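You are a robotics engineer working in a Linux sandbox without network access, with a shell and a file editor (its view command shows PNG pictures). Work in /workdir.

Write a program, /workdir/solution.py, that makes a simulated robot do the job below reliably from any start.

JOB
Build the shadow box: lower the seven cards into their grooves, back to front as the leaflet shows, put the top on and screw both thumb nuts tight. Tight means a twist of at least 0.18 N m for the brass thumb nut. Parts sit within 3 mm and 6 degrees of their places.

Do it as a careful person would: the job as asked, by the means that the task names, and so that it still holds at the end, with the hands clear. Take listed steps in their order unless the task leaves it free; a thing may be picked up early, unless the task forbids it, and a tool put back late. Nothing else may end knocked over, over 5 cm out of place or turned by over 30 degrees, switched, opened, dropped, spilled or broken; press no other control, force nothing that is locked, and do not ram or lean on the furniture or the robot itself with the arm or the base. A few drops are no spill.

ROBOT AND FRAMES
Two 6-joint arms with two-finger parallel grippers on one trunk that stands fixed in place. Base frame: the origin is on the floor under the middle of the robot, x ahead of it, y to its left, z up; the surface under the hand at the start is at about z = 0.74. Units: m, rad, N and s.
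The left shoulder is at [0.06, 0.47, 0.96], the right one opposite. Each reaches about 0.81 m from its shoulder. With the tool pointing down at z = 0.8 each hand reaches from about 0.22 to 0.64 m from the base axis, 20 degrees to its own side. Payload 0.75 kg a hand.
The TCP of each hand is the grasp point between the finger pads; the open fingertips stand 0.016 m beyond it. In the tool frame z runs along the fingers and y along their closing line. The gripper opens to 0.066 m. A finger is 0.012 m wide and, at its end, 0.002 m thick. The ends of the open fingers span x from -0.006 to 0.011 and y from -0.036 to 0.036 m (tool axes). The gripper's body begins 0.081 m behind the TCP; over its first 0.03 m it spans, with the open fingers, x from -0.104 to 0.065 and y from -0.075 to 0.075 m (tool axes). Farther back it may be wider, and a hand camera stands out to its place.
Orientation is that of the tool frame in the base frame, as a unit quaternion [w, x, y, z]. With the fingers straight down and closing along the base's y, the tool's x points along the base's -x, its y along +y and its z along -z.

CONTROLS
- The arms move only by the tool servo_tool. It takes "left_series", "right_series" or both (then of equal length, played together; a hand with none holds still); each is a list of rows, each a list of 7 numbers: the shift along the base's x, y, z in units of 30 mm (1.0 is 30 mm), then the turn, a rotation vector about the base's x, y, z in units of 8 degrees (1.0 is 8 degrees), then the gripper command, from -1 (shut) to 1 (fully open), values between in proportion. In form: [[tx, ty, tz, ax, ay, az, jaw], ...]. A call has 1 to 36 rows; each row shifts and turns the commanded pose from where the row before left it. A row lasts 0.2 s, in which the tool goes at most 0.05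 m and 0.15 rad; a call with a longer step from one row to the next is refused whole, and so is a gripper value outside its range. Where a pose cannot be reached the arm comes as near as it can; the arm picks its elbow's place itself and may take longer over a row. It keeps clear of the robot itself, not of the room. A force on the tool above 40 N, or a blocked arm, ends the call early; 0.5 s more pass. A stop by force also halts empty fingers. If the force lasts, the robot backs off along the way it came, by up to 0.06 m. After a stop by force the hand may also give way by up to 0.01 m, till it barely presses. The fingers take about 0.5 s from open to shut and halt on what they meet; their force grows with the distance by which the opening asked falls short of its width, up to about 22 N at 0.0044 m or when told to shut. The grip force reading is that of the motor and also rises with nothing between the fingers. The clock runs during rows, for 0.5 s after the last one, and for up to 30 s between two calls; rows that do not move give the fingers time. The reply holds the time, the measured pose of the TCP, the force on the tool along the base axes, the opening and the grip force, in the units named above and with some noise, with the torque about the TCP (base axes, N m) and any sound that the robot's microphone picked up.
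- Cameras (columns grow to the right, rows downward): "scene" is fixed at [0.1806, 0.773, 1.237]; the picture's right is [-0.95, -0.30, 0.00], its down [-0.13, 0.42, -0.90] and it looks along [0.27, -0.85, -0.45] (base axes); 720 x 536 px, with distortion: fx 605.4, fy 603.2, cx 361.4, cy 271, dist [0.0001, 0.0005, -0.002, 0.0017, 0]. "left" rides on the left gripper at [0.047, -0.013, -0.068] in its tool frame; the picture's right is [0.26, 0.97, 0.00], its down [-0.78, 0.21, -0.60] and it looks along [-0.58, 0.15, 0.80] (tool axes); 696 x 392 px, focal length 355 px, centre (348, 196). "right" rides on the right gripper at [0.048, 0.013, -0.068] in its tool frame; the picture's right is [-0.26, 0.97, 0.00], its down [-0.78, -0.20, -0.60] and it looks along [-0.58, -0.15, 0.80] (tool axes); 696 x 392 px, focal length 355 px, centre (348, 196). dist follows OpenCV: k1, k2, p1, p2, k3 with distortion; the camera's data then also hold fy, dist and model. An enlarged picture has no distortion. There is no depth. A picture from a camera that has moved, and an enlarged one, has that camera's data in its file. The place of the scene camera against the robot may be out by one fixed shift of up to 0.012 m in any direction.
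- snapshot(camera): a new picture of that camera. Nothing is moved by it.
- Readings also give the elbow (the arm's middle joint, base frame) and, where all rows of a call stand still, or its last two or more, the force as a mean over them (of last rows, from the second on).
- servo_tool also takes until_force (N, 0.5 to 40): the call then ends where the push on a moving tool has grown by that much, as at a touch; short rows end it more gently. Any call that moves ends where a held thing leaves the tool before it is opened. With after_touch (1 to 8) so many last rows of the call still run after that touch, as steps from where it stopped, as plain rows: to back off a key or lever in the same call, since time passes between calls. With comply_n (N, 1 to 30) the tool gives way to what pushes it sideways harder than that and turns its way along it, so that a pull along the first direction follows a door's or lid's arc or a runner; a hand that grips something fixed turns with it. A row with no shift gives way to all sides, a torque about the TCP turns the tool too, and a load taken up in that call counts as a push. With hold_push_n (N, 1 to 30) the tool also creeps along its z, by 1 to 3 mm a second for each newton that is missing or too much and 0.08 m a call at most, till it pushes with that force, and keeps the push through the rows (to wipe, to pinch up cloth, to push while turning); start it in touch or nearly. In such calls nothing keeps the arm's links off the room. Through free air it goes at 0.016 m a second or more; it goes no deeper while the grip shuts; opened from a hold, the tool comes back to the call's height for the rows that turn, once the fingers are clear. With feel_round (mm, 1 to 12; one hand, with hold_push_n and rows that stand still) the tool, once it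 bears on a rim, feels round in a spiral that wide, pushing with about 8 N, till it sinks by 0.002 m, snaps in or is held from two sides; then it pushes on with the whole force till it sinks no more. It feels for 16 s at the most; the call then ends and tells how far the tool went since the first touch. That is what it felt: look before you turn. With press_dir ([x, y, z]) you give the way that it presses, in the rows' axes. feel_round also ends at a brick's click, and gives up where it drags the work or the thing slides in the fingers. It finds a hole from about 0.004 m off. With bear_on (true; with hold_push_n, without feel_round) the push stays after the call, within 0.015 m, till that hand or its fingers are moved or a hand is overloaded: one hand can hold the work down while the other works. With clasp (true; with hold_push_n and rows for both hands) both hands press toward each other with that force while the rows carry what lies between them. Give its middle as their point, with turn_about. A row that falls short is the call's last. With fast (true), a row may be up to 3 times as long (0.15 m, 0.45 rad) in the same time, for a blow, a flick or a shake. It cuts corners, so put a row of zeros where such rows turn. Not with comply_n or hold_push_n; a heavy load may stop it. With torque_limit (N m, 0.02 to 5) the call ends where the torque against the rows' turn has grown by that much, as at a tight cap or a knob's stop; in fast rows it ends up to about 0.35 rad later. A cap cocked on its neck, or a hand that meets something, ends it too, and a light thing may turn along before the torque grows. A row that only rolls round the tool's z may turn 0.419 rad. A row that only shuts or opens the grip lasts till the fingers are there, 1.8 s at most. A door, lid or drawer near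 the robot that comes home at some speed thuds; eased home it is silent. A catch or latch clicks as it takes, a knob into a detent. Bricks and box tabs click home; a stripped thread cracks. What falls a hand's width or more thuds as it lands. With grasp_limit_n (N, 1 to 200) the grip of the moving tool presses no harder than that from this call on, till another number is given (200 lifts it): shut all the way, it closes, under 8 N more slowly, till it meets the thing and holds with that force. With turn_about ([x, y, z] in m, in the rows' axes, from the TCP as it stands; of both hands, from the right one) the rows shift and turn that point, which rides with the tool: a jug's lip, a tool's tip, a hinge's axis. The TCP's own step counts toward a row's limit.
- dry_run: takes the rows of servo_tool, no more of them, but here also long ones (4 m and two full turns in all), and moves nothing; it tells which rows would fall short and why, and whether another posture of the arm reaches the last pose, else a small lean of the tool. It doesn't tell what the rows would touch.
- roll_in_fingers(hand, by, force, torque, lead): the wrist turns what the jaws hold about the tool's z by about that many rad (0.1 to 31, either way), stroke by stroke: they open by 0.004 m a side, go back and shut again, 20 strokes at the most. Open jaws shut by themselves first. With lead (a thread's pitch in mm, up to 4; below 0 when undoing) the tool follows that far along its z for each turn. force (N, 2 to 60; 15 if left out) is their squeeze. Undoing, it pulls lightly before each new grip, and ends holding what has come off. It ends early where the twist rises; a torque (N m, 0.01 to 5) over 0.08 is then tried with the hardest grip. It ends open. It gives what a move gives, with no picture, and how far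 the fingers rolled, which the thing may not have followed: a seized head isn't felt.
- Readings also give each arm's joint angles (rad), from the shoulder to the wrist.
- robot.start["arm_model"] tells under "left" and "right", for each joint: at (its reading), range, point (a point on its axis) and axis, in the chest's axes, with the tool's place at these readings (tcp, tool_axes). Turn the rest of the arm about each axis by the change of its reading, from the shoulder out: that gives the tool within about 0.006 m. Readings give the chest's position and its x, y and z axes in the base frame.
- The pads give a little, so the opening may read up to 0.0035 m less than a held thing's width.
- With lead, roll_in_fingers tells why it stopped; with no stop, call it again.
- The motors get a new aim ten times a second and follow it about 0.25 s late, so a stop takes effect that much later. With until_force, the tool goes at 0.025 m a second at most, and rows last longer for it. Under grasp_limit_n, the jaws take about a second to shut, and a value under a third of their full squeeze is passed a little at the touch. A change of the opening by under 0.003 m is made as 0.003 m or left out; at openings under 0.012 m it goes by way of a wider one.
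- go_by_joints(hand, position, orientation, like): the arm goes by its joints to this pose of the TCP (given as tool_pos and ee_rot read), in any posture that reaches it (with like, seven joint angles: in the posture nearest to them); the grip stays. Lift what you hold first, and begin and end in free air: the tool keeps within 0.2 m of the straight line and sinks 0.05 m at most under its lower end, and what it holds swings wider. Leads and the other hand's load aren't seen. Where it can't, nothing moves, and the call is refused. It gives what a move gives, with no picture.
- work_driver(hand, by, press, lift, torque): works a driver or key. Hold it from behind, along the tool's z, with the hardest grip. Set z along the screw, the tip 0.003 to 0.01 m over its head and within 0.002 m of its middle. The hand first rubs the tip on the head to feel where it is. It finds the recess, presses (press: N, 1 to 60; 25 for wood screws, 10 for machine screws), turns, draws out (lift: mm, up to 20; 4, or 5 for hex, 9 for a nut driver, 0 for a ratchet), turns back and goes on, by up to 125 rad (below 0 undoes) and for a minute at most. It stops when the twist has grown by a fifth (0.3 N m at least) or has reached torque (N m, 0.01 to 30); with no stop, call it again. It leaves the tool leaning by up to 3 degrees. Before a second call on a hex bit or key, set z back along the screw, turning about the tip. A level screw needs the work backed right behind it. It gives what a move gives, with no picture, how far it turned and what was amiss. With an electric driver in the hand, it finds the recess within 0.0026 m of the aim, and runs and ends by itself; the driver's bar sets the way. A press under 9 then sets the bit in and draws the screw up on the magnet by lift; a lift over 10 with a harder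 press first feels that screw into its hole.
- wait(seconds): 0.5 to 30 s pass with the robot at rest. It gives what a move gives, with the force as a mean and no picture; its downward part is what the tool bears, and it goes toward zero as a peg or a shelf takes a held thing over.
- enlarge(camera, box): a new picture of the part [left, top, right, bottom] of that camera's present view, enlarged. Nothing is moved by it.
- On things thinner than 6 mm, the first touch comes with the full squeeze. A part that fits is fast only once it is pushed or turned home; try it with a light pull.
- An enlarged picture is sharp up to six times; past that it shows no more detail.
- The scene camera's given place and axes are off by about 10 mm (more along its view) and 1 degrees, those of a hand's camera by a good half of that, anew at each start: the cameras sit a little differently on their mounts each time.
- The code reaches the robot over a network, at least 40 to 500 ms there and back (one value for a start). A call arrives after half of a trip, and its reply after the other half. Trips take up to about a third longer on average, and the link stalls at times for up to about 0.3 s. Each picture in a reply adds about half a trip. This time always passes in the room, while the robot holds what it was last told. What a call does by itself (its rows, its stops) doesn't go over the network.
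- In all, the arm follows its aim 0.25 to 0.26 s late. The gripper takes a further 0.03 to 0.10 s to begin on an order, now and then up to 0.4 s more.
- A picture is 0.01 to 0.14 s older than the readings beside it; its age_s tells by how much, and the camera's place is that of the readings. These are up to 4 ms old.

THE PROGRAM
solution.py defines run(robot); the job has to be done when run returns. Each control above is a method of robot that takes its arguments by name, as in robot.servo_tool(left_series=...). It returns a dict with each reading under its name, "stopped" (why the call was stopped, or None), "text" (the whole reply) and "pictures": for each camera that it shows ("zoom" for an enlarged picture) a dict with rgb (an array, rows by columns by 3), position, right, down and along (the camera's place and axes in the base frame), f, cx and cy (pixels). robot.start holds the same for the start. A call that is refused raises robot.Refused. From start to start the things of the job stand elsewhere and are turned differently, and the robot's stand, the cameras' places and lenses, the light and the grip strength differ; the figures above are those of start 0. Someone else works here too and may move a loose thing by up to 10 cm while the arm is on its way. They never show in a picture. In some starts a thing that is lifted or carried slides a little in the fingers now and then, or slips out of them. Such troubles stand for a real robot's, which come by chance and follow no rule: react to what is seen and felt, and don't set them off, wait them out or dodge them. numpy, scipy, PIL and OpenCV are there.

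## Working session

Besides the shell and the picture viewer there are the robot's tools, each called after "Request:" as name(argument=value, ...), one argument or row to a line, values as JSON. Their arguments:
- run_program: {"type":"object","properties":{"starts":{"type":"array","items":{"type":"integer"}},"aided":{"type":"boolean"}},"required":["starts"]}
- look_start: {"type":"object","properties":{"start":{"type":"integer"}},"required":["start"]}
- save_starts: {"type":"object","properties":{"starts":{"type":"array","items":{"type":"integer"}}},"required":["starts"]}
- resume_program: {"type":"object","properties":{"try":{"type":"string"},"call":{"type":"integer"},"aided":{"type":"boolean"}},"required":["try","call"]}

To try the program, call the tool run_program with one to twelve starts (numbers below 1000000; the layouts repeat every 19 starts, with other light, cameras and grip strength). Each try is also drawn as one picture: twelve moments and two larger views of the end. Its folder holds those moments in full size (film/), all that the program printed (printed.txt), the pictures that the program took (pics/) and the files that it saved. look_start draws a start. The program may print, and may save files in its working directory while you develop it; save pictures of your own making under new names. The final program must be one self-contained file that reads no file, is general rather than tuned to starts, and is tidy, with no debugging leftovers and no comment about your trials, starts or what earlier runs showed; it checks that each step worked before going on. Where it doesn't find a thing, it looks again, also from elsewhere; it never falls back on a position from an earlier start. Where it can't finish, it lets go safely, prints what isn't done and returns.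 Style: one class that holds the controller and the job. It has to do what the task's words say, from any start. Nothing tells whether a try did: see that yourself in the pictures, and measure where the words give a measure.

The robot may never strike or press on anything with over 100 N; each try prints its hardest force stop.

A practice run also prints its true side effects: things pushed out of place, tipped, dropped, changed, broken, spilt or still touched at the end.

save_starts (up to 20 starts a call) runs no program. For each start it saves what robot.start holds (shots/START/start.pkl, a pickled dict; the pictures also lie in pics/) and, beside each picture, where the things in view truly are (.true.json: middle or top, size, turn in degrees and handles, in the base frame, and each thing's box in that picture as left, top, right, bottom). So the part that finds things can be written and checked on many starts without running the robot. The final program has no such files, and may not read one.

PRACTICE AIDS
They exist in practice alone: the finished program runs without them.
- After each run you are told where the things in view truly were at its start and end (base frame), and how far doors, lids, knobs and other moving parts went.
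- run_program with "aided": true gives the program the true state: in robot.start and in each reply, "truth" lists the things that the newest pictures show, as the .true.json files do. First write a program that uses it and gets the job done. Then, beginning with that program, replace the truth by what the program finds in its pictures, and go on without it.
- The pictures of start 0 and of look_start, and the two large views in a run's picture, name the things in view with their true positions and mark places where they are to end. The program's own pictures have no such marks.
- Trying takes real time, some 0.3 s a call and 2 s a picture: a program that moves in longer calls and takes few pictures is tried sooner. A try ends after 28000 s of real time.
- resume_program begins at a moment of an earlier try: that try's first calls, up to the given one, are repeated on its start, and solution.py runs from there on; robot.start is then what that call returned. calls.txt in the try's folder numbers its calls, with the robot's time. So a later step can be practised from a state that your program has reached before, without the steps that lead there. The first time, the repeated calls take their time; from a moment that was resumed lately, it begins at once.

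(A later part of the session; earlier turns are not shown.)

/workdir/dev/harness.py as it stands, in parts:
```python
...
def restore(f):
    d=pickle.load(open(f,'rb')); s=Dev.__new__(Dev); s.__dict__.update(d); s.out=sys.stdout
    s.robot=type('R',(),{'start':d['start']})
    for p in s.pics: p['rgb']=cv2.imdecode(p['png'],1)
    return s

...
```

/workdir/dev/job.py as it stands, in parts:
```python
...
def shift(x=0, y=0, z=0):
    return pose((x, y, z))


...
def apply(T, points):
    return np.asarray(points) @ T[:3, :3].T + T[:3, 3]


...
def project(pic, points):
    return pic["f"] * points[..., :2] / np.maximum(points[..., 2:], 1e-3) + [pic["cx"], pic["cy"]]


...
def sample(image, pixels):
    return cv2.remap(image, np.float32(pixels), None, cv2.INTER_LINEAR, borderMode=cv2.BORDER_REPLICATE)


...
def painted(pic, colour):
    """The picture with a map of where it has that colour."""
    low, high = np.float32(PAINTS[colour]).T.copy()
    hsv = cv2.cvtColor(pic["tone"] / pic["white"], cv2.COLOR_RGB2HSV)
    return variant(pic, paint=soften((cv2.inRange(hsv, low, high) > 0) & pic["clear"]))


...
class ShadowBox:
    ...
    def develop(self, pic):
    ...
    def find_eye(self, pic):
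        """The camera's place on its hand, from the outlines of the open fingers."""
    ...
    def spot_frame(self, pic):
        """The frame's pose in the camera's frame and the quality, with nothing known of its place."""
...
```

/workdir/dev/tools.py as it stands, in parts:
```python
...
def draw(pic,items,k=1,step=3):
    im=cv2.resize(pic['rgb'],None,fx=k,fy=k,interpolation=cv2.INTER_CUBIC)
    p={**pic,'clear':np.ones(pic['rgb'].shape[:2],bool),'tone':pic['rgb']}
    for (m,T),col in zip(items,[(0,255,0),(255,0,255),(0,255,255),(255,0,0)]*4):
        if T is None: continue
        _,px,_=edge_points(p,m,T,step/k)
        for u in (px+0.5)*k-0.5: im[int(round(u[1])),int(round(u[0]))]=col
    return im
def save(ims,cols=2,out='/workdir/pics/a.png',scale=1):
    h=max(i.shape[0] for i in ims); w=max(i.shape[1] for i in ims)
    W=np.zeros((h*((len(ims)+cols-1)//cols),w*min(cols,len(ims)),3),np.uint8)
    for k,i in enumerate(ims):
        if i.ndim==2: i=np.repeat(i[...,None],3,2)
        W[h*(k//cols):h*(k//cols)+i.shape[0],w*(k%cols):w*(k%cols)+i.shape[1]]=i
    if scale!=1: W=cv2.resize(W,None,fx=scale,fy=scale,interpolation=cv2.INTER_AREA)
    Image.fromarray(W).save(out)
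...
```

View /workdir/runs/032_start1/film.png

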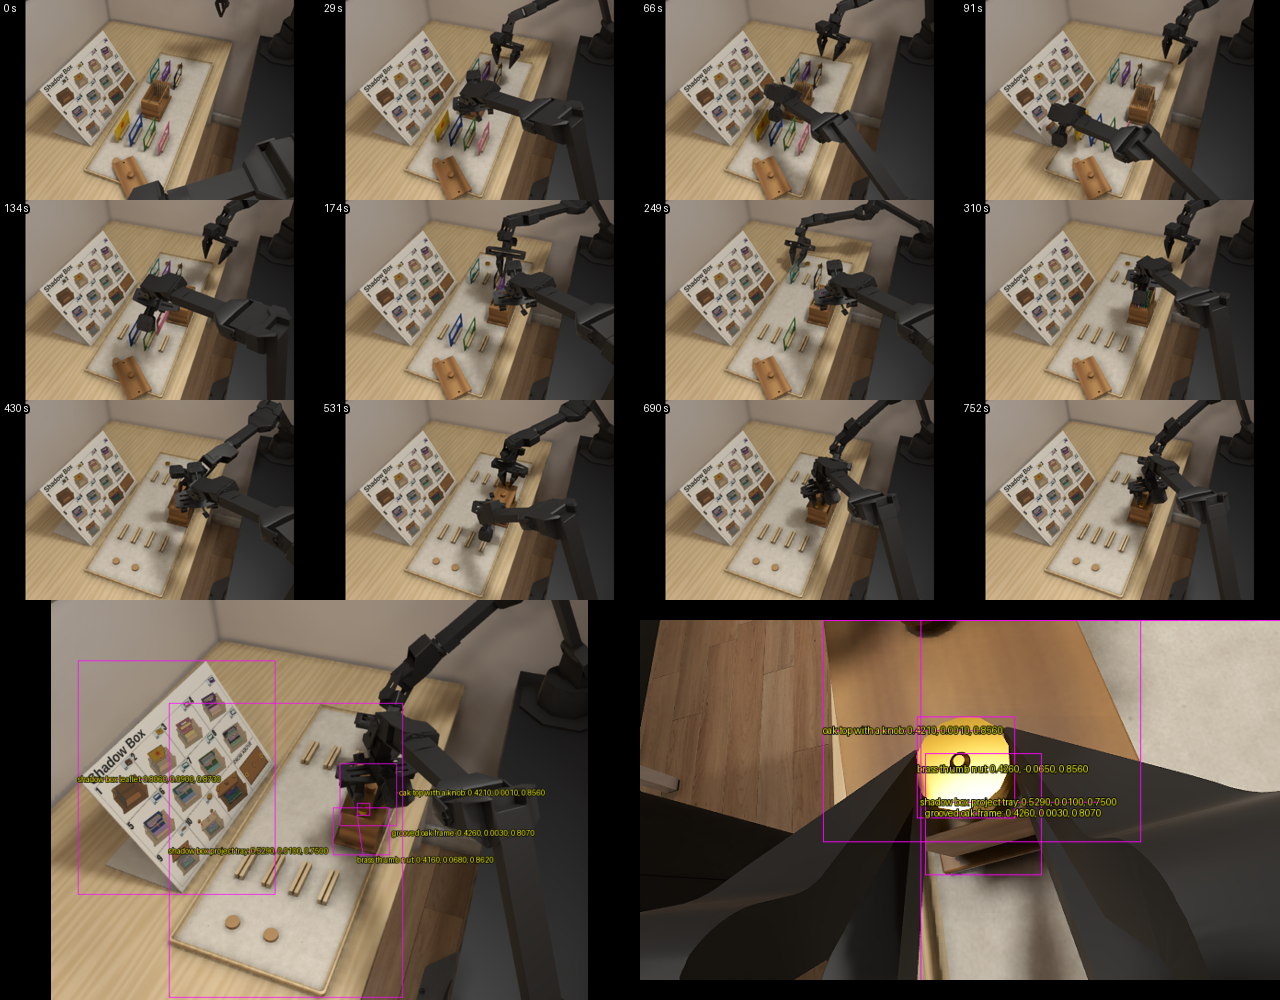

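```bash
cd /workdir && cut -c1-200 runs/030_start25/log.txt | head -80; python3 - <<'EOF'
import sys; sys.path.insert(0,'dev')
from tools import *
s=restore('runs/032_start25/log.pkl')
for h in SIDE: print(h, s.arms[h]['axes'][5]@s.arms[h]['tool'][:3,2], s.start['arm_model'][h]['range'])
EOF
```

```text
324 519.0 floor 0.748
325 521.1 free [  0.71 -67.28 107.26] [-87.05  -1.7   -0.17] [ 899.11  727.54 1090.33    8.   1348.32 2495.59] 0.036 [0.17, -0.18, 0.01] 0.0 []
326 523.5 free [  0.72 -68.82  97.07] [88.81 -0.03  0.66] [ 885.51  721.11 1136.97   37.04 1295.04 -594.45] 0.036 [0.18, -0.19, 0.0] 0.1 []
327 523.5 nut 0.753 [ 1.91 -1.56 -4.36 -0.22 -0.61  0.  ] [-0.25 -1.19 16.22] in frame [  1.91 -68.56  96.84]
327 523.5 box 0.597 [ 1.01 -0.57 -0.08 -0.04 -0.23  1.05]
327 523.5 off [0.93 1.01 3.09]
328 525.1   mv right [387. -53. 866.] [90.  0.  0.] err [0.9 2.4 1.4] 1.0deg st 0.540 F [-0.6, 0.8, -0.8] op 0.036
329 526.3   mv right [387. -53. 866.] [90.  0.  0.] err [ 0.2 -0.4 -1.5] 0.3deg st 0.540 F [6.5, 8.0, 0.5] op 0.036
330 527.5   mv right [387. -53. 866.] [90.  0.  0.] err [-1.1 -0.6 -1.2] 0.3deg st 0.540 F [7.6, 9.7, 1.0] op 0.036
331 528.7   mv right [387. -53. 866.] [90.  0.  0.] err [-0.4 -0.2 -0.9] 0.2deg st 0.540 F [8.0, 10.5, -0.4] op 0.036
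332 528.7 nut 0.743 [-0.22 -1.28 -4.31 -0.33 -0.19  0.  ] [ 0.7  -0.16 18.36] in frame [ -0.22 -68.28  96.89]
332 528.7 box 0.581 [-0.78 -0.36  0.01 -0.07  0.18  0.29]
332 528.7 off [-0.02  0.15  1.03]
333 528.7 [([0.39, 0.08, 0.857], 143.0), ([0.39, -0.054, 0.852], 69.0), ([0.39, 0.013, 0.802], -90.0)]
334 530.4 shut [ -0.04 -67.46  99.26] [89.38 -0.05  0.01] [ 888.51  717.21 1136.27   27.56 1292.9  -598.74] 0.023 [0.13, -0.28, 0.0] 30.0 []
335 530.4 [([0.39, 0.08, 0.857], 143.0), ([0.389, -0.054, 0.853], 69.0), ([0.389, 0.013, 0.803], -90.0)]
336 532.2 step 0 [ -1.09 -66.8   99.19] [87.83 -0.19 -0.16] [ 892.42  716.96 1137.01   23.55 1292.59 -566.83] 0.023 [0.12, -0.19, 0.24] 30.0 []
337 533.8 step 1 [ -1.19 -66.89  99.19] [85.24 -0.16 -0.17] [ 892.41  716.02 1138.75   23.68 1291.29 -521.57] 0.023 [0.05, -0.14, 0.37] 30.0 []
338 533.8 [([0.391, 0.081, 0.857], 143.0), ([0.388, -0.053, 0.853], 66.0), ([0.389, 0.014, 0.803], -91.0)]
339 535.6 step 2 [ -1.23 -66.99  99.18] [82.46 -0.12 -0.03] [ 891.36  716.5  1137.91   26.27 1292.68 -474.92] 0.023 [0.06, -0.16, 0.36] 29.4 []
340 537.2 step 3 [ -1.3  -67.1   99.19] [79.85 -0.18 -0.11] [ 892.08  715.86 1139.06   24.4  1292.04 -428.08] 0.023 [0.04, -0.16, 0.38] 30.5 []
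341 537.2 [([0.391, 0.081, 0.857], 143.0), ([0.388, -0.053, 0.853], 62.0), ([0.389, 0.014, 0.803], -91.0)]
342 539.0 step 4 [ -1.52 -67.31  99.11] [76.83 -0.26 -0.36] [ 893.89  713.45 1143.76   20.03 1288.18 -372.29] 0.023 [-0.27, 0.28, 0.42] 29.9 []
343 540.6 step 5 [ -1.72 -67.65  99.21] [74.03 -0.39 -0.35] [ 894.31  713.51 1143.3    18.73 1290.59 -322.65] 0.024 [0.1, -0.11, 0.37] 30.3 []
344 540.6 [([0.391, 0.081, 0.857], 143.0), ([0.388, -0.053, 0.852], 59.0), ([0.389, 0.014, 0.802], -91.0)]
345 542.4 step 6 [ -1.39 -68.02  99.3 ] [71.24 -0.3  -0.45] [ 893.58  711.11 1147.34   18.26 1286.62 -274.47] 0.024 [-0.24, 0.31, 0.39] 30.3 []
346 544.0 step 7 [ -1.68 -68.57  99.5 ] [67.99 -0.44 -0.43] [ 893.86  710.24 1148.23   17.1  1288.65 -217.25] 0.024 [0.17, -0.2, 0.29] 30.1 []
347 544.0 [([0.391, 0.081, 0.857], 143.0), ([0.388, -0.053, 0.853], 58.0), ([0.389, 0.014, 0.803], -91.0)]
348 545.8 step 8 [ -1.26 -68.48  99.41] [65.32 -0.51 -0.5 ] [ 894.05  711.87 1145.57   15.3  1290.   -169.88] 0.024 [-0.25, 0.31, 0.32] 30.4 []
349 547.4 step 9 [ -1.38 -68.54  99.2 ] [62.04 -0.39 -0.45] [ 893.32  710.66 1148.51   17.43 1287.11 -113.92] 0.024 [-0.22, 0.26, 0.33] 30.1 []
350 547.4 [([0.392, 0.082, 0.857], 143.0), ([0.389, -0.052, 0.852], 57.0), ([0.39, 0.015, 0.802], -91.0)]
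351 549.2 step 10 [ -1.25 -68.86  99.21] [58.81 -0.46 -0.52] [ 893.47  710.27 1149.21   15.69 1287.14  -56.92] 0.024 [-0.27, 0.22, 0.18] 29.2 []
352 550.8 step 11 [ -0.29 -69.85  99.41] [55.33 -0.49 -0.68] [ 891.91  708.15 1152.38   13.07 1284.71    3.07] 0.022 [-0.06, 0.19, 0.0] 30.3 []
353 550.8 [([0.393, 0.082, 0.857], 143.0), ([0.392, -0.052, 0.852], 58.0), ([0.392, 0.015, 0.802], -90.0)]
354 552.6 step 12 [  2.31 -71.69  99.31] [52.55 -0.74 -0.94] [ 888.43  709.42 1150.36    6.65 1286.12   49.74] 0.02 [0.17, -0.04, 0.08] 29.9 []
355 554.2 step 13 [  2.66 -72.09  99.42] [49.94 -0.79 -1.09] [ 888.5   708.1  1152.41    3.95 1284.42   96.27] 0.019 [-0.02, 0.13, 0.12] 30.6 []
356 554.2 [([0.393, 0.083, 0.857], 143.0), ([0.398, -0.051, 0.852], 60.0), ([0.395, 0.016, 0.803], -88.0)]
357 556.0 step 14 [  2.38 -72.52  99.43] [47.58 -0.89 -1.14] [ 889.1   706.89 1154.65    2.23 1284.3   138.57] 0.019 [-0.37, 0.14, 0.19] 30.6 []
358 557.6 step 15 [  1.59 -71.65  99.55] [45.   -0.99 -1.18] [ 891.96  708.28 1151.75    0.57 1286.78  186.84] 0.019 [-0.06, 0.29, 0.43] 29.8 []
359 557.6 [([0.394, 0.084, 0.857], 144.0), ([0.398, -0.05, 0.852], 57.0), ([0.395, 0.017, 0.802], -88.0)]
360 559.4 step 16 [ -0.19 -70.64  99.47] [42.47 -0.94 -1.29] [ 896.17  705.77 1156.69   -0.39 1282.63  235.59] 0.019 [0.26, 0.06, 0.44] 30.2 []
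361 561.0 step 17 [ -1.68 -69.98  99.49] [39.71 -1.04 -1.32] [ 899.83  705.16 1157.82   -1.99 1283.25  287.78] 0.019 [0.13, 0.08, 0.46] 30.0 []
362 561.0 [([0.396, 0.085, 0.857], 144.0), ([0.396, -0.049, 0.852], 53.0), ([0.395, 0.018, 0.803], -90.0)]
363 562.8 step 18 [ -2.01 -69.9   99.58] [37.39 -1.07 -1.21] [ 899.92  705.91 1156.1    -0.68 1285.88  327.93] 0.019 [0.21, -0.02, 0.52] 29.9 []
364 564.5 step 19 [ -2.21 -69.6   99.68] [34.2  -1.07 -1.2 ] [ 900.51  706.24 1155.13   -0.47 1286.52  384.22] 0.019 [0.2, -0.03, 0.43] 30.0 []
365 564.5 [([0.396, 0.085, 0.857], 144.0), ([0.396, -0.049, 0.853], 50.0), ([0.395, 0.018, 0.803], -90.0)]
366 566.4 step 20 [ -1.25 -70.44  99.99] [29.61 -1.26 -1.36] [ 899.79  706.41 1153.79   -4.72 1288.66  464.77] 0.009 [-0.3, 0.19, -0.04] 30.0 []
367 568.0 step 21 [ -1.35 -70.34 100.  ] [27.02 -1.26 -1.35] [ 899.99  706.56 1153.53   -4.53 1288.87  510.04] 0.008 [-0.08, 0.16, 0.04] 29.9 []
368 568.0 [([0.395, 0.085, 0.857], 146.0), ([0.402, -0.049, 0.852], 53.0), ([0.398, 0.018, 0.802], -87.0)]
369 569.8    servo_tool STOP stopped in row 4 (right hand): the held thing left the tool; the commanded pose is now the measured one ['stopped in row 4 (right hand): the held thing left the tool; the 
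369 569.8 step 22 [ -2.01 -68.97 100.29] [24.24 -0.92 -1.27] [ 900.65  705.71 1154.01    0.34 1285.33  557.99] 0.0 [0.0, -0.06, 0.03] 22.3 ['stopped in row 4 (right hand): the held thing left the tool
370 571.4 step 23 [ -1.31 -69.8  100.21] [21.34 -1.1  -1.53] [ 900.93  704.73 1156.18   -5.45 1283.97  610.58] 0.0 [-0.11, 0.13, -0.02] 22.3 []
371 571.4 [([0.392, 0.081, 0.857], 150.0), ([0.407, -0.052, 0.852], 56.0), ([0.399, 0.015, 0.802], -84.0)]
372 573.2 step 24 [ -1.98 -69.12 100.1 ] [18.79 -1.14 -1.3 ] [ 901.56  707.79 1150.91   -2.42 1289.13  654.76] 0.0 [-0.05, -0.06, 0.02] 22.8 []
373 574.8 step 25 [ -1.45 -69.51 100.2 ] [15.79 -1.12 -1.4 ] [ 900.83  706.66 1152.64   -3.74 1287.19  706.76] 0.0 [0.16, -0.07, 0.01] 22.7 []
374 574.8 [([0.392, 0.081, 0.857], 150.0), ([0.407, -0.052, 0.852], 56.0), ([0.399, 0.015, 0.802], -84.0)]
375 576.6 step 26 [ -1.76 -69.21 100.31] [13.03 -1.12 -1.39] [ 901.58  706.81 1152.02   -3.6  1287.74  755.66] 0.0 [-0.11, 0.06, 0.01] 22.5 []
376 578.2 step 27 [ -0.88 -70.02 100.52] [10.27 -1.22 -1.62] [ 901.04  705.29 1154.12   -7.97 1286.09  804.52] 0.0 [0.07, 0.03, 0.0] 22.7 []
377 578.2 [([0.392, 0.081, 0.857], 150.0), ([0.407, -0.052, 0.852], 56.0), ([0.399, 0.015, 0.802], -84.0)]
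378 580.0 step 28 [ -0.85 -69.92 100.63] [ 7.17 -1.22 -1.72] [ 901.7   704.67 1154.91   -9.44 1284.85  859.63] 0.0 [0.19, -0.09, 0.02] 22.8 []
379 581.6 step 29 [ -1.86 -69.04 101.51] [ 4.64 -1.13 -1.37] [ 901.82  706.03 1149.28   -3.16 1291.45  901.95] 0.0 [-0.27, 0.16, 0.06] 22.6 []
380 581.6 [([0.392, 0.081, 0.857], 150.0), ([0.407, -0.052, 0.852], 56.0), ([0.399, 0.015, 0.802], -84.0)]
381 582.8 open [ -1.52 -69.56 101.32] [ 4.19 -1.24 -1.49] [ 901.84  705.74 1150.52   -6.06 1290.86  910.78] 0.036 [-0.1, 0.21, 0.02] 0.1 []
382 582.8 [([0.392, 0.081, 0.857], 150.0), ([0.407, -0.052, 0.852], 56.0), ([0.399, 0.015, 0.802], -84.0)]
382 582.8 DUMP log.pkl
left -0.9999997132668691 [[-3.05433, 3.05433], [-1.81514, 1.22173], [0.0, 0.0], [0.03491, 3.10669], [-3.05433, 3.05433], [-1.8326, 2.19911], [-3.05433, 3.05433]]
right 0.999999676951092 [[-3.05433, 3.05433], [-1.81514, 1.22173], [0.0, 0.0], [0.03491, 3.10669], [-3.05433, 3.05433], [-1.8326, 2.19911], [-3.05433, 3.05433]]
```

```bash
cd /workdir && sed -n '/STEP drawing/,/STEP the purple/p' runs/032_start0/log.txt | cut -c1-200; sed -n '/STEP the top/,/STEP putting the right/p' runs/032_start0/log.txt | grep -v " mv " | cut -c1-200
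```

```text
 20  34.7 STEP drawing the frame near
 21  39.8   mv left [404. 104. 954.] [-65. -26.  -7.] err [-2.3  1.7 -7.1] 2.0deg st 0.457 F [-1.9, 1.2, -2.4] op 0.0661
 22  45.0   mv right [530. -54. 908.] [-90.  24.  -0.] err [ -0.3  -1.1 -14.5] 3.2deg st 0.591 F [12.8, 9.5, 0.7] op 0.0661
 23  45.0 frame 0.813 [ 0.01 -0.48  0.81 -0.25 -0.09 -0.03]
 24  47.2   mv right [532. -53. 859.] [-90.  24.  -0.] err [-1.  -0.4  0.8] 0.5deg st 0.584 F [1.1, 1.0, -1.1] op 0.0259
 25  48.8   mv right [532. -53. 839.] [-90.  24.  -0.] err [-1.4  0.5  2.5] 0.4deg st 0.581 F [-9.3, -6.0, -1.9] op 0.0259
 26  50.2   mv right [532. -53. 839.] [-90.  24.  -0.] err [-0.6 -0.8 -0.7] 0.4deg st 0.581 F [-6.9, -3.7, -1.3] op 0.0259
 27  51.5 grip 0.004 22.0
 28  53.1   mv right [532. -54. 847.] [-91.  24.  -0.] err [-0.3 -0.4 -4.7] 0.4deg st 0.582 F [10.2, 7.2, -2.7] op 0.0038
 29  55.5   mv right [454. -29. 846.] [-90.  24.  -0.] err [-0.4 -0.2 -2.5] 0.6deg st 0.538 F [10.9, 9.1, -2.9] op 0.0038
 30  57.0   mv right [454. -29. 836.] [-90.  24.  -0.] err [-0.  -1.5  2.5] 0.6deg st 0.536 F [-6.2, -6.1, -3.8] op 0.0038
 32  60.1   mv right [454. -30. 889.] [-91.  24.  -0.] err [1.3 1.  6.6] 0.8deg st 0.543 F [-2.6, -1.8, -2.7] op 0.0255
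 33  61.9   mv left [326. 128. 954.] [-65. -26.  -7.] err [1.5 0.3 3.9] 0.6deg st 0.390 F [1.7, -0.2, -1.7] op 0.0661
 34  61.9 frame 0.789 [ 0.38 -2.48  1.53 -0.24 -0.12 -0.54]
 34  61.9 STEP the yellow card
 35  68.6   mv right [ 325. -168.  956.] [65. 26. -7.] err [ 3.7  0.1 11.5] 3.1deg st 0.367 F [5.2, 4.8, 2.8] op 0.0658
 36  74.9   mv left [573. 152. 900.] [ 89. -24.   0.] err [-2.1  1.1 -7.6] 3.0deg st 0.579 F [4.5, -2.2, 1.0] op 0.0661
 37  76.2   mv left [573. 152. 880.] [ 89. -24.   0.] err [-0.1  0.  -2.9] 0.1deg st 0.575 F [0.5, -1.5, -1.9] op 0.0661
 38  76.2 yellow 0.743 (array([-1.19,  1.09, -0.06]), array([ 0.01,  0.37, -0.6 ]))
 39  78.1   mv left [571. 152. 852.] [ 89. -24.   0.] err [-1.3 -0.4  1.2] 0.2deg st 0.569 F [-8.2, 2.7, -1.3] op 0.0241
 40  79.7   mv left [571. 152. 832.] [ 89. -24.   0.] err [0.4 0.1 1.8] 0.3deg st 0.567 F [-6.1, 2.7, 0.1] op 0.0241
 41  81.0   mv left [571. 152. 832.] [ 89. -24.   0.] err [-1.2  0.6 -2.9] 0.5deg st 0.567 F [-5.0, 1.0, -2.0] op 0.0241
 42  82.4   mv left [571. 152. 832.] [ 89. -24.   0.] err [ 0.5 -0.3 -0.5] 0.2deg st 0.567 F [12.7, -5.2, -0.3] op 0.0241
 43  83.6 grip 0.001 22.2
 44  85.3   mv left [571. 152. 856.] [ 89. -24.   0.] err [ 1.5 -0.6  1.2] 0.2deg st 0.569 F [6.8, -3.2, 0.4] op 0.0014
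 45  87.3   mv left [570. 153. 965.] [ 90. -24.   0.] err [ 3.1 -0.8 10.2] 1.0deg st 0.592 F [6.6, -2.4, 4.1] op 0.0014
 46  89.9   mv left [444. -10. 965.] [ 89. -24.  -0.] err [-0.9 -0.4 -9.8] 0.9deg st 0.584 F [-6.2, 5.8, -3.0] op 0.0014
 47  89.9 frame 0.786 [-0.72  1.12 -1.97  0.29  0.12  0.08]
 47  89.9 yellow 0.919 [  1.04   2.74 122.16   0.21   0.2   -0.52] moved [ 2.03  2.42 -0.91 -0.31 -0.03 -0.13]
 48  92.1   mv left [443. -12. 932.] [ 90. -24.  -0.] err [-0.3  1.1 -3.4] 0.3deg st 0.576 F [2.4, -2.5, -1.9] op 0.0014
 49  93.9   mv left [443. -12. 911.] [ 90. -24.  -0.] err [-0.1  1.1  1.9] 0.2deg st 0.571 F [-7.4, 6.2, -3.2] op 0.0014
 50  93.9 frame 0.788 [-0.11 -0.2   0.15 -0.   -0.02  0.01]
 50  93.9 yellow 0.954 [ 1.54  0.9  80.04  0.43 -0.7   0.56] moved [ 1.32 -0.56 -0.74  0.33 -0.57  0.54]
 51  96.6   mv left [443. -10. 855.] [ 89. -24.   1.] err [-0.8  2.1  4.2] 0.4deg st 0.560 F [-8.4, 8.6, -1.9] op 0.0014
 51  96.6 down [-0.61  1.97 26.12 -0.02  1.98 26.31]
 53  99.5   mv left [442.  -8. 909.] [ 89. -24.   0.] err [0.9 1.1 2.2] 0.4deg st 0.567 F [4.4, -3.0, 1.0] op 0.0143
 54  99.5 frame 0.796 [-1.31  1.39 -0.05 -0.04  0.01  0.11]
 54  99.5 STEP the pink card
 55 102.8   mv left [393. 153. 901.] [ 90. -24.   0.] err [-1.5 -0.6  8.2] 0.4deg st 0.426 F [1.1, -2.0, -0.3] op 0.0661
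 56 104.2   mv left [393. 153. 881.] [ 90. -24.   0.] err [-1.1  1.4  0.3] 0.1deg st 0.421 F [-1.1, 0.7, -0.7] op 0.0661
 57 104.2 pink 0.741 (array([-0.17, -0.06,  0.07]), array([ 0.01,  0.81, -0.56]))
 58 106.4   mv left [396. 153. 853.] [ 89. -24.   0.] err [-1.   0.3  0.5] 0.1deg st 0.418 F [1.8, -0.3, 0.3] op 0.0238
 59 107.9   mv left [396. 153. 833.] [ 89. -24.   0.] err [ 0.6  0.3 -0.6] 0.3deg st 0.415 F [0.2, 0.2, -0.7] op 0.0238
 60 108.9 grip 0.002 22.1
 61 110.8   mv left [396. 153. 858.] [ 90. -24.   0.] err [ 1.5 -1.1 -0.3] 0.3deg st 0.419 F [1.9, -0.4, -1.4] op 0.0014
 62 112.7   mv left [397. 151. 963.] [ 89. -24.   0.] err [ 1.7 -0.1 -0.3] 0.5deg st 0.452 F [-0.9, 0.2, -2.3] op 0.0014
 63 115.1   mv left [433.  -9. 963.] [ 90. -24.   0.] err [ 0.1  0.3 -6.5] 0.8deg st 0.577 F [-2.2, 3.7, -1.8] op 0.0014
 64 115.1 frame 0.792 [ 0.23 -0.04 -0.1   0.03 -0.01 -0.  ]
 64 115.1 pink 0.706 [ -0.23  -0.98 124.14   0.15  -0.29  -0.63] moved [ 0.66 -2.25 -0.33 -0.4  -0.73 -0.35]
 65 117.4   mv left [434.  -8. 932.] [ 90. -24.   1.] err [ 0.   0.9 -1.2] 0.4deg st 0.569 F [-0.3, 1.4, -1.5] op 0.0014
 66 119.2   mv left [434.  -8. 911.] [ 90. -24.   1.] err [-0.1  0.6 -3.3] 0.1deg st 0.564 F [11.5, -10.5, 1.6] op 0.0014
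 67 119.2 frame 0.784 [ 0.01  0.03  0.    0.03 -0.02  0.01]
 67 119.2 pink 0.944 [ 1.56  3.87 73.52  0.42  0.13  0.4 ] moved [ 1.5   3.29 -2.21  0.44  0.19  0.39]
 68 122.0   mv left [433.  -9. 856.] [ 90. -24.   1.] err [-1.3  1.8  0.4] 0.3deg st 0.552 F [-2.0, 1.4, -2.0] op 0.0014
 68 122.0 down [-0.98  1.52 22.19 -1.02  1.52 22.59]
 70 124.9   mv left [432.  -7. 906.] [ 90. -24.   0.] err [-0.6  0.6 -1.8] 0.1deg st 0.558 F [9.7, -8.7, 0.9] op 0.0143
 71 124.9 frame 0.793 [-1.    0.24 -0.09 -0.01  0.01  0.19]
 71 124.9 STEP the purple card
176 320.9 STEP the top
178 324.9 find top 0.847 [475.49 313.6  755.1    1.65  -1.12 106.53]
181 336.8 top 0.846 [-0.6   0.25 -2.41 -0.6  -0.26 -0.12]
184 341.6 grip 0.021 22.2
188 350.7 frame 0.742 [-0.51  1.08 -1.69  0.19  0.05  0.06]
188 350.7 top 0.901 [  0.98   0.51 136.28   0.29   2.63   0.36] moved [ 0.52 -0.76  0.52 -0.14  0.18  0.41]
190 352.9 frame 0.726 [ 0.01 -0.08  0.13  0.03 -0.03 -0.01]
190 352.9 top 0.919 [  0.67   1.17 122.76   0.    -0.18  -0.1 ] moved [ 0.67  0.31  0.04  0.08 -0.05 -0.07]
191 354.7 holes [ -0.49   1.14 120.5   -0.15   1.14 120.08]
192 356.1 holes [ -0.31  -0.15 120.38   0.2   -0.15 120.55]
194 357.9 frame 0.733 [ 0.17  0.13 -0.4  -0.08 -0.13 -0.03]
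194 357.9 top 0.842 [ -0.57  -0.79 103.32  -0.09   0.3   -0.12] moved [-0.64 -0.46  0.05 -0.15  0.2   0.  ]
198 363.0 frame 0.711 [ 0.05  0.27 -0.3   0.14  0.09  0.01]
198 363.0 top 0.838 [-0.47 -0.08 95.82 -0.12  0.21 -0.1 ] moved [-0.27 -0.05  0.53  0.02  0.3  -0.09]
198 363.0 holes [-0.36 -0.08 95.68 -0.59 -0.08 95.97]
198 363.0 STEP putting the left nut on
200 367.1 find nut 0.842 [ 488.01 -332.95  743.87    0.      0.     -0.  ]
203 373.9 nut 0.019 0.0
203 373.9 TROUBLE putting the left nut on the nut is not at the fingers
209 381.8 STEP putting the left nut on
211 384.7 find nut 0.885 [ 451.71 -410.4   743.83    0.      0.     -0.  ]
213 387.0 find nut 0.782 [ 451.4  -410.94  743.83   -0.      0.      0.  ]
216 392.8 nut 0.861 1 [-0.33 -1.25  0.75 -0.2  -0.16  0.  ] [ 1.43  0.   64.76] in frame [  45.78 -393.4     1.75]
219 397.4 grip 0.025 22.3
223 405.5 frame 0.69 [ 0.18 -1.4   2.05 -0.28 -0.08 -0.06]
225 407.4 nut 0.84 1 [ 0.04  0.36  0.12  0.03 -0.24 -0.  ] [ 5.52  0.2  20.47] in frame [ -0.23  65.8  128.63]
225 407.4 box 0.8 [ 0.1   0.01 -2.29 -0.25 -0.15 -0.  ]
226 409.2 hole [ -0.36  -0.04 120.72]
228 411.2 nut 0.853 0.969 [-1.31  0.41  2.57  0.34  0.29  0.  ] [ 5.94  0.26 17.59] in frame [ -0.13  66.88 106.8 ]
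228 411.2 box 0.867 [-1.36  1.29  0.3   0.39  0.19 -0.59]
228 411.2 hole [  0.2   -0.66 106.05]
230 414.6 STEP putting the right nut on
```

```bash
cd /workdir && cat > t.py <<'EOF'
import sys; sys.path.insert(0,'dev')
from tools import *
for f in sorted(glob.glob('runs/031_start*/log.pkl'))+sorted(glob.glob('runs/032_start*/log.pkl')):
    s=restore(f); out=[]
    for h in SIDE:
        for p in [p for p in s.pics[:4] if p['hand']==h]:
            p=s.develop(p); t=time.time(); q,e=s.find_eye(p)
            out.append('%s %.2f %.1fmm'%(h[0],q,norm((e-s.eyes[h])[:3,3])*1e3))
    print(f[5:18],out,'%.1fs'%(time.time()-t))
EOF
python3 t.py; grep -h -E " grip " runs/0[12]*/log.txt | awk '{print $NF}' | sort -n | uniq -c | head -40
```

```text
031_start0/lo ['l 0.98 0.4mm', 'l 0.98 0.4mm', 'r 0.97 0.4mm', 'r 0.94 0.6mm'] 0.2s
031_start1/lo ['l 0.98 0.2mm', 'l 0.95 0.3mm', 'r 0.96 0.1mm', 'r 0.95 0.4mm'] 0.2s
031_start10/l ['l 0.97 0.2mm', 'l 0.97 0.1mm', 'r 0.97 0.1mm', 'r 0.98 0.1mm'] 0.2s
031_start2/lo ['l 0.97 0.2mm', 'l 0.97 0.1mm', 'r 0.97 0.2mm', 'r 0.93 0.2mm'] 0.2s
031_start3/lo ['l 0.97 0.1mm', 'l 0.98 0.1mm', 'r 0.95 0.2mm', 'r 0.90 0.2mm'] 0.2s
031_start4/lo ['l 0.96 0.3mm', 'l 0.95 0.1mm', 'r 0.98 0.1mm', 'r 0.96 0.1mm'] 0.2s
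031_start5/lo ['l 0.97 0.1mm', 'l 0.93 0.2mm', 'r 0.97 0.1mm', 'r 0.93 0.2mm'] 0.2s
031_start7/lo ['l 0.96 0.2mm', 'l 0.96 0.3mm', 'r 0.97 0.1mm', 'r 0.95 0.1mm'] 0.2s
031_start8/lo ['l 0.96 0.4mm', 'l 0.92 0.4mm', 'r 0.98 0.1mm', 'r 0.93 0.1mm'] 0.2s
031_start9/lo ['l 0.97 0.2mm', 'l 0.96 0.2mm', 'r 0.95 0.3mm', 'r 0.91 0.1mm'] 0.2s
032_start0/lo ['l 0.98 0.5mm', 'l 0.97 0.5mm', 'r 0.97 0.5mm', 'r 0.94 0.6mm'] 0.2s
032_start1/lo ['l 0.98 0.1mm', 'l 0.94 0.3mm', 'r 0.96 0.2mm', 'r 0.96 0.2mm'] 0.2s
032_start25/l ['l 0.98 0.4mm', 'l 0.98 0.4mm', 'r 0.88 0.4mm', 'r 0.92 0.6mm'] 0.2s
      2 nothing']
      1 0.021
      3 0.023
      2 0.024
      1 0.025
```

```bash
cd /workdir && cat > t2.py <<'EOF'
import sys; sys.path.insert(0,'dev')
from tools import *
ims=[]
for f in ['runs/032_start0/log.pkl','runs/032_start1/log.pkl']:
    s=restore(f)
    for p in s.pics:
        if p['tag'] in('seat yellow','seat blue','seat black'): ims.append(p['rgb'])
save(ims,3,scale=0.7)
EOF
python3 t2.py
```

```text
(no output)
```

View /workdir/pics/a.png

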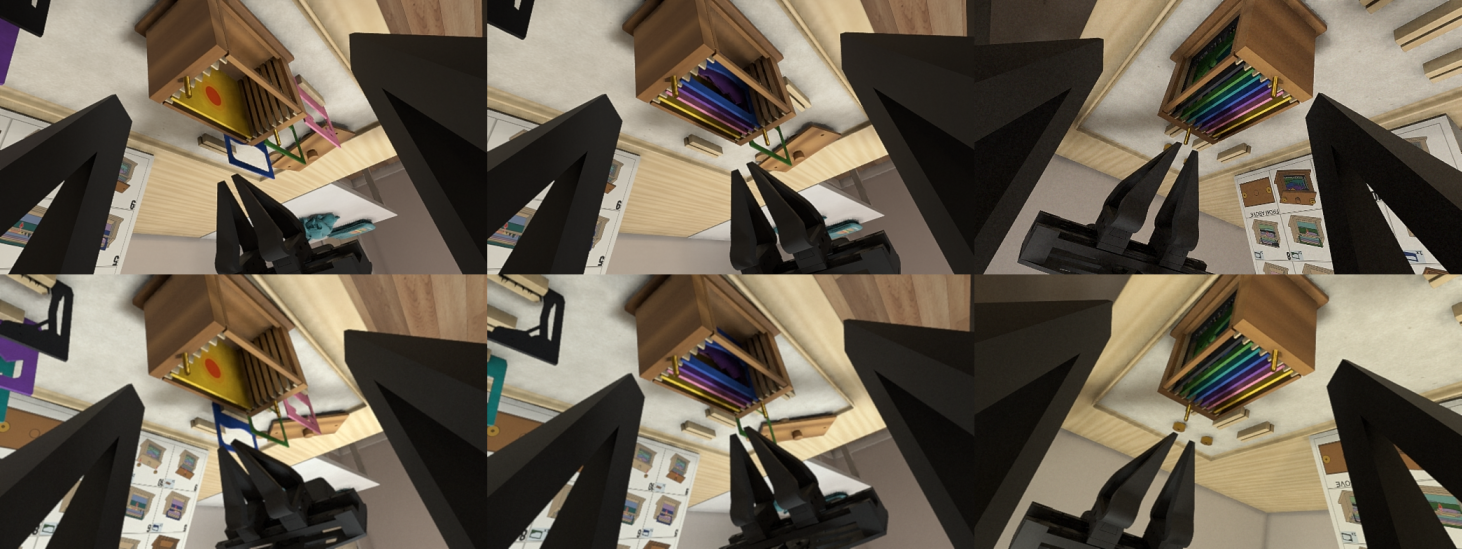

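```bash
cd /workdir && cat > t2.py <<'EOF'
import sys; sys.path.insert(0,'dev')
from tools import *
import re
ims=[]
for f in ['runs/032_start25','runs/032_start0','runs/032_start1']:
    s=restore(f+'/log.pkl'); s.shape=FRAME; s.fitted=[]; s.note=lambda *a:0
    for p in s.pics:
        if p['tag'].startswith('seat'):
            col=p['tag'][5:]
            p=s.develop(p)
            T,q=s.spot_frame(p)
            pp=painted(p,col)
            hs=np.arange(-12,30,1.)*MM
            ys=np.linspace(-0.04,0.04,17)
            pts=np.stack(np.broadcast_arrays(GROOVES[col]+1.2*MM,ys,GROOVE_FOOT+CARD_HEIGHT+hs[:,None]),2)
            share=sample(pp['paint'],project(p,apply(T,pts))).mean(1)
            print(f[-7:],col.ljust(7),'%.2f'%q,''.join(str(min(9,int(v*10)))+('|' if abs(h)<1e-6 else '') for v,h in zip(share,hs)))
            if col in('blue','black','green'):
                c=project(p,apply(T,[0,0,0.08])).astype(int)
                im=draw(p,[(CARD,T@shift(GROOVES[col],0,GROOVE_FOOT))],2,8)[::-1,::-1]
                c=np.array(im.shape[1::-1])-2*c
                ims.append(im[max(c[1]-180,0):c[1]+180,c[0]-240:c[0]+240])
save(ims,3)
EOF
python3 t2.py
```

```text
start25 yellow  0.41 9999999999999|99999852000000000000000000000
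start25 pink    0.44 9999999998620|00000000000000000000000000000
start25 purple  0.41 9999999999999|96300000000000000000000000000
start25 blue    0.36 7899999999999|99985200000000000000000000000
start25 teal    0.35 4689999999999|85200000000000000000000000000
start25 green   0.34 0123578999999|99999863100000000000000000000
start25 black   0.35 2468899998645|66410000000000000000000001100
_start0 yellow  0.42 9999999999999|99999998753100000000000000000
_start0 pink    0.51 9999999999985|20000000000000000000000000000
_start0 purple  0.42 6899999999999|99741000000000000000000000000
_start0 blue    0.69 9999999999999|85100000000000000000000000000
_start0 teal    0.40 6799999999999|86310000000000000000000000000
_start0 green   0.39 3689999999999|98520000000000000000000000000
_start0 black   0.40 4678999986444|43210000000000000000000000000
_start1 yellow  0.72 9999999999999|98520000000000000000000000000
_start1 pink    0.70 9999999999998|51000000000000000000000000000
_start1 purple  0.37 8999999999987|54200000000000000000000000000
_start1 blue    0.33 9999999999999|98641000000000000000000000000
_start1 teal    0.64 8999999999998|63100000000000000000000000000
_start1 green   0.41 8999999999999|85200000000000000000000000000
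_start1 black   0.45 4678999998644|56421000000000000000000000011
```

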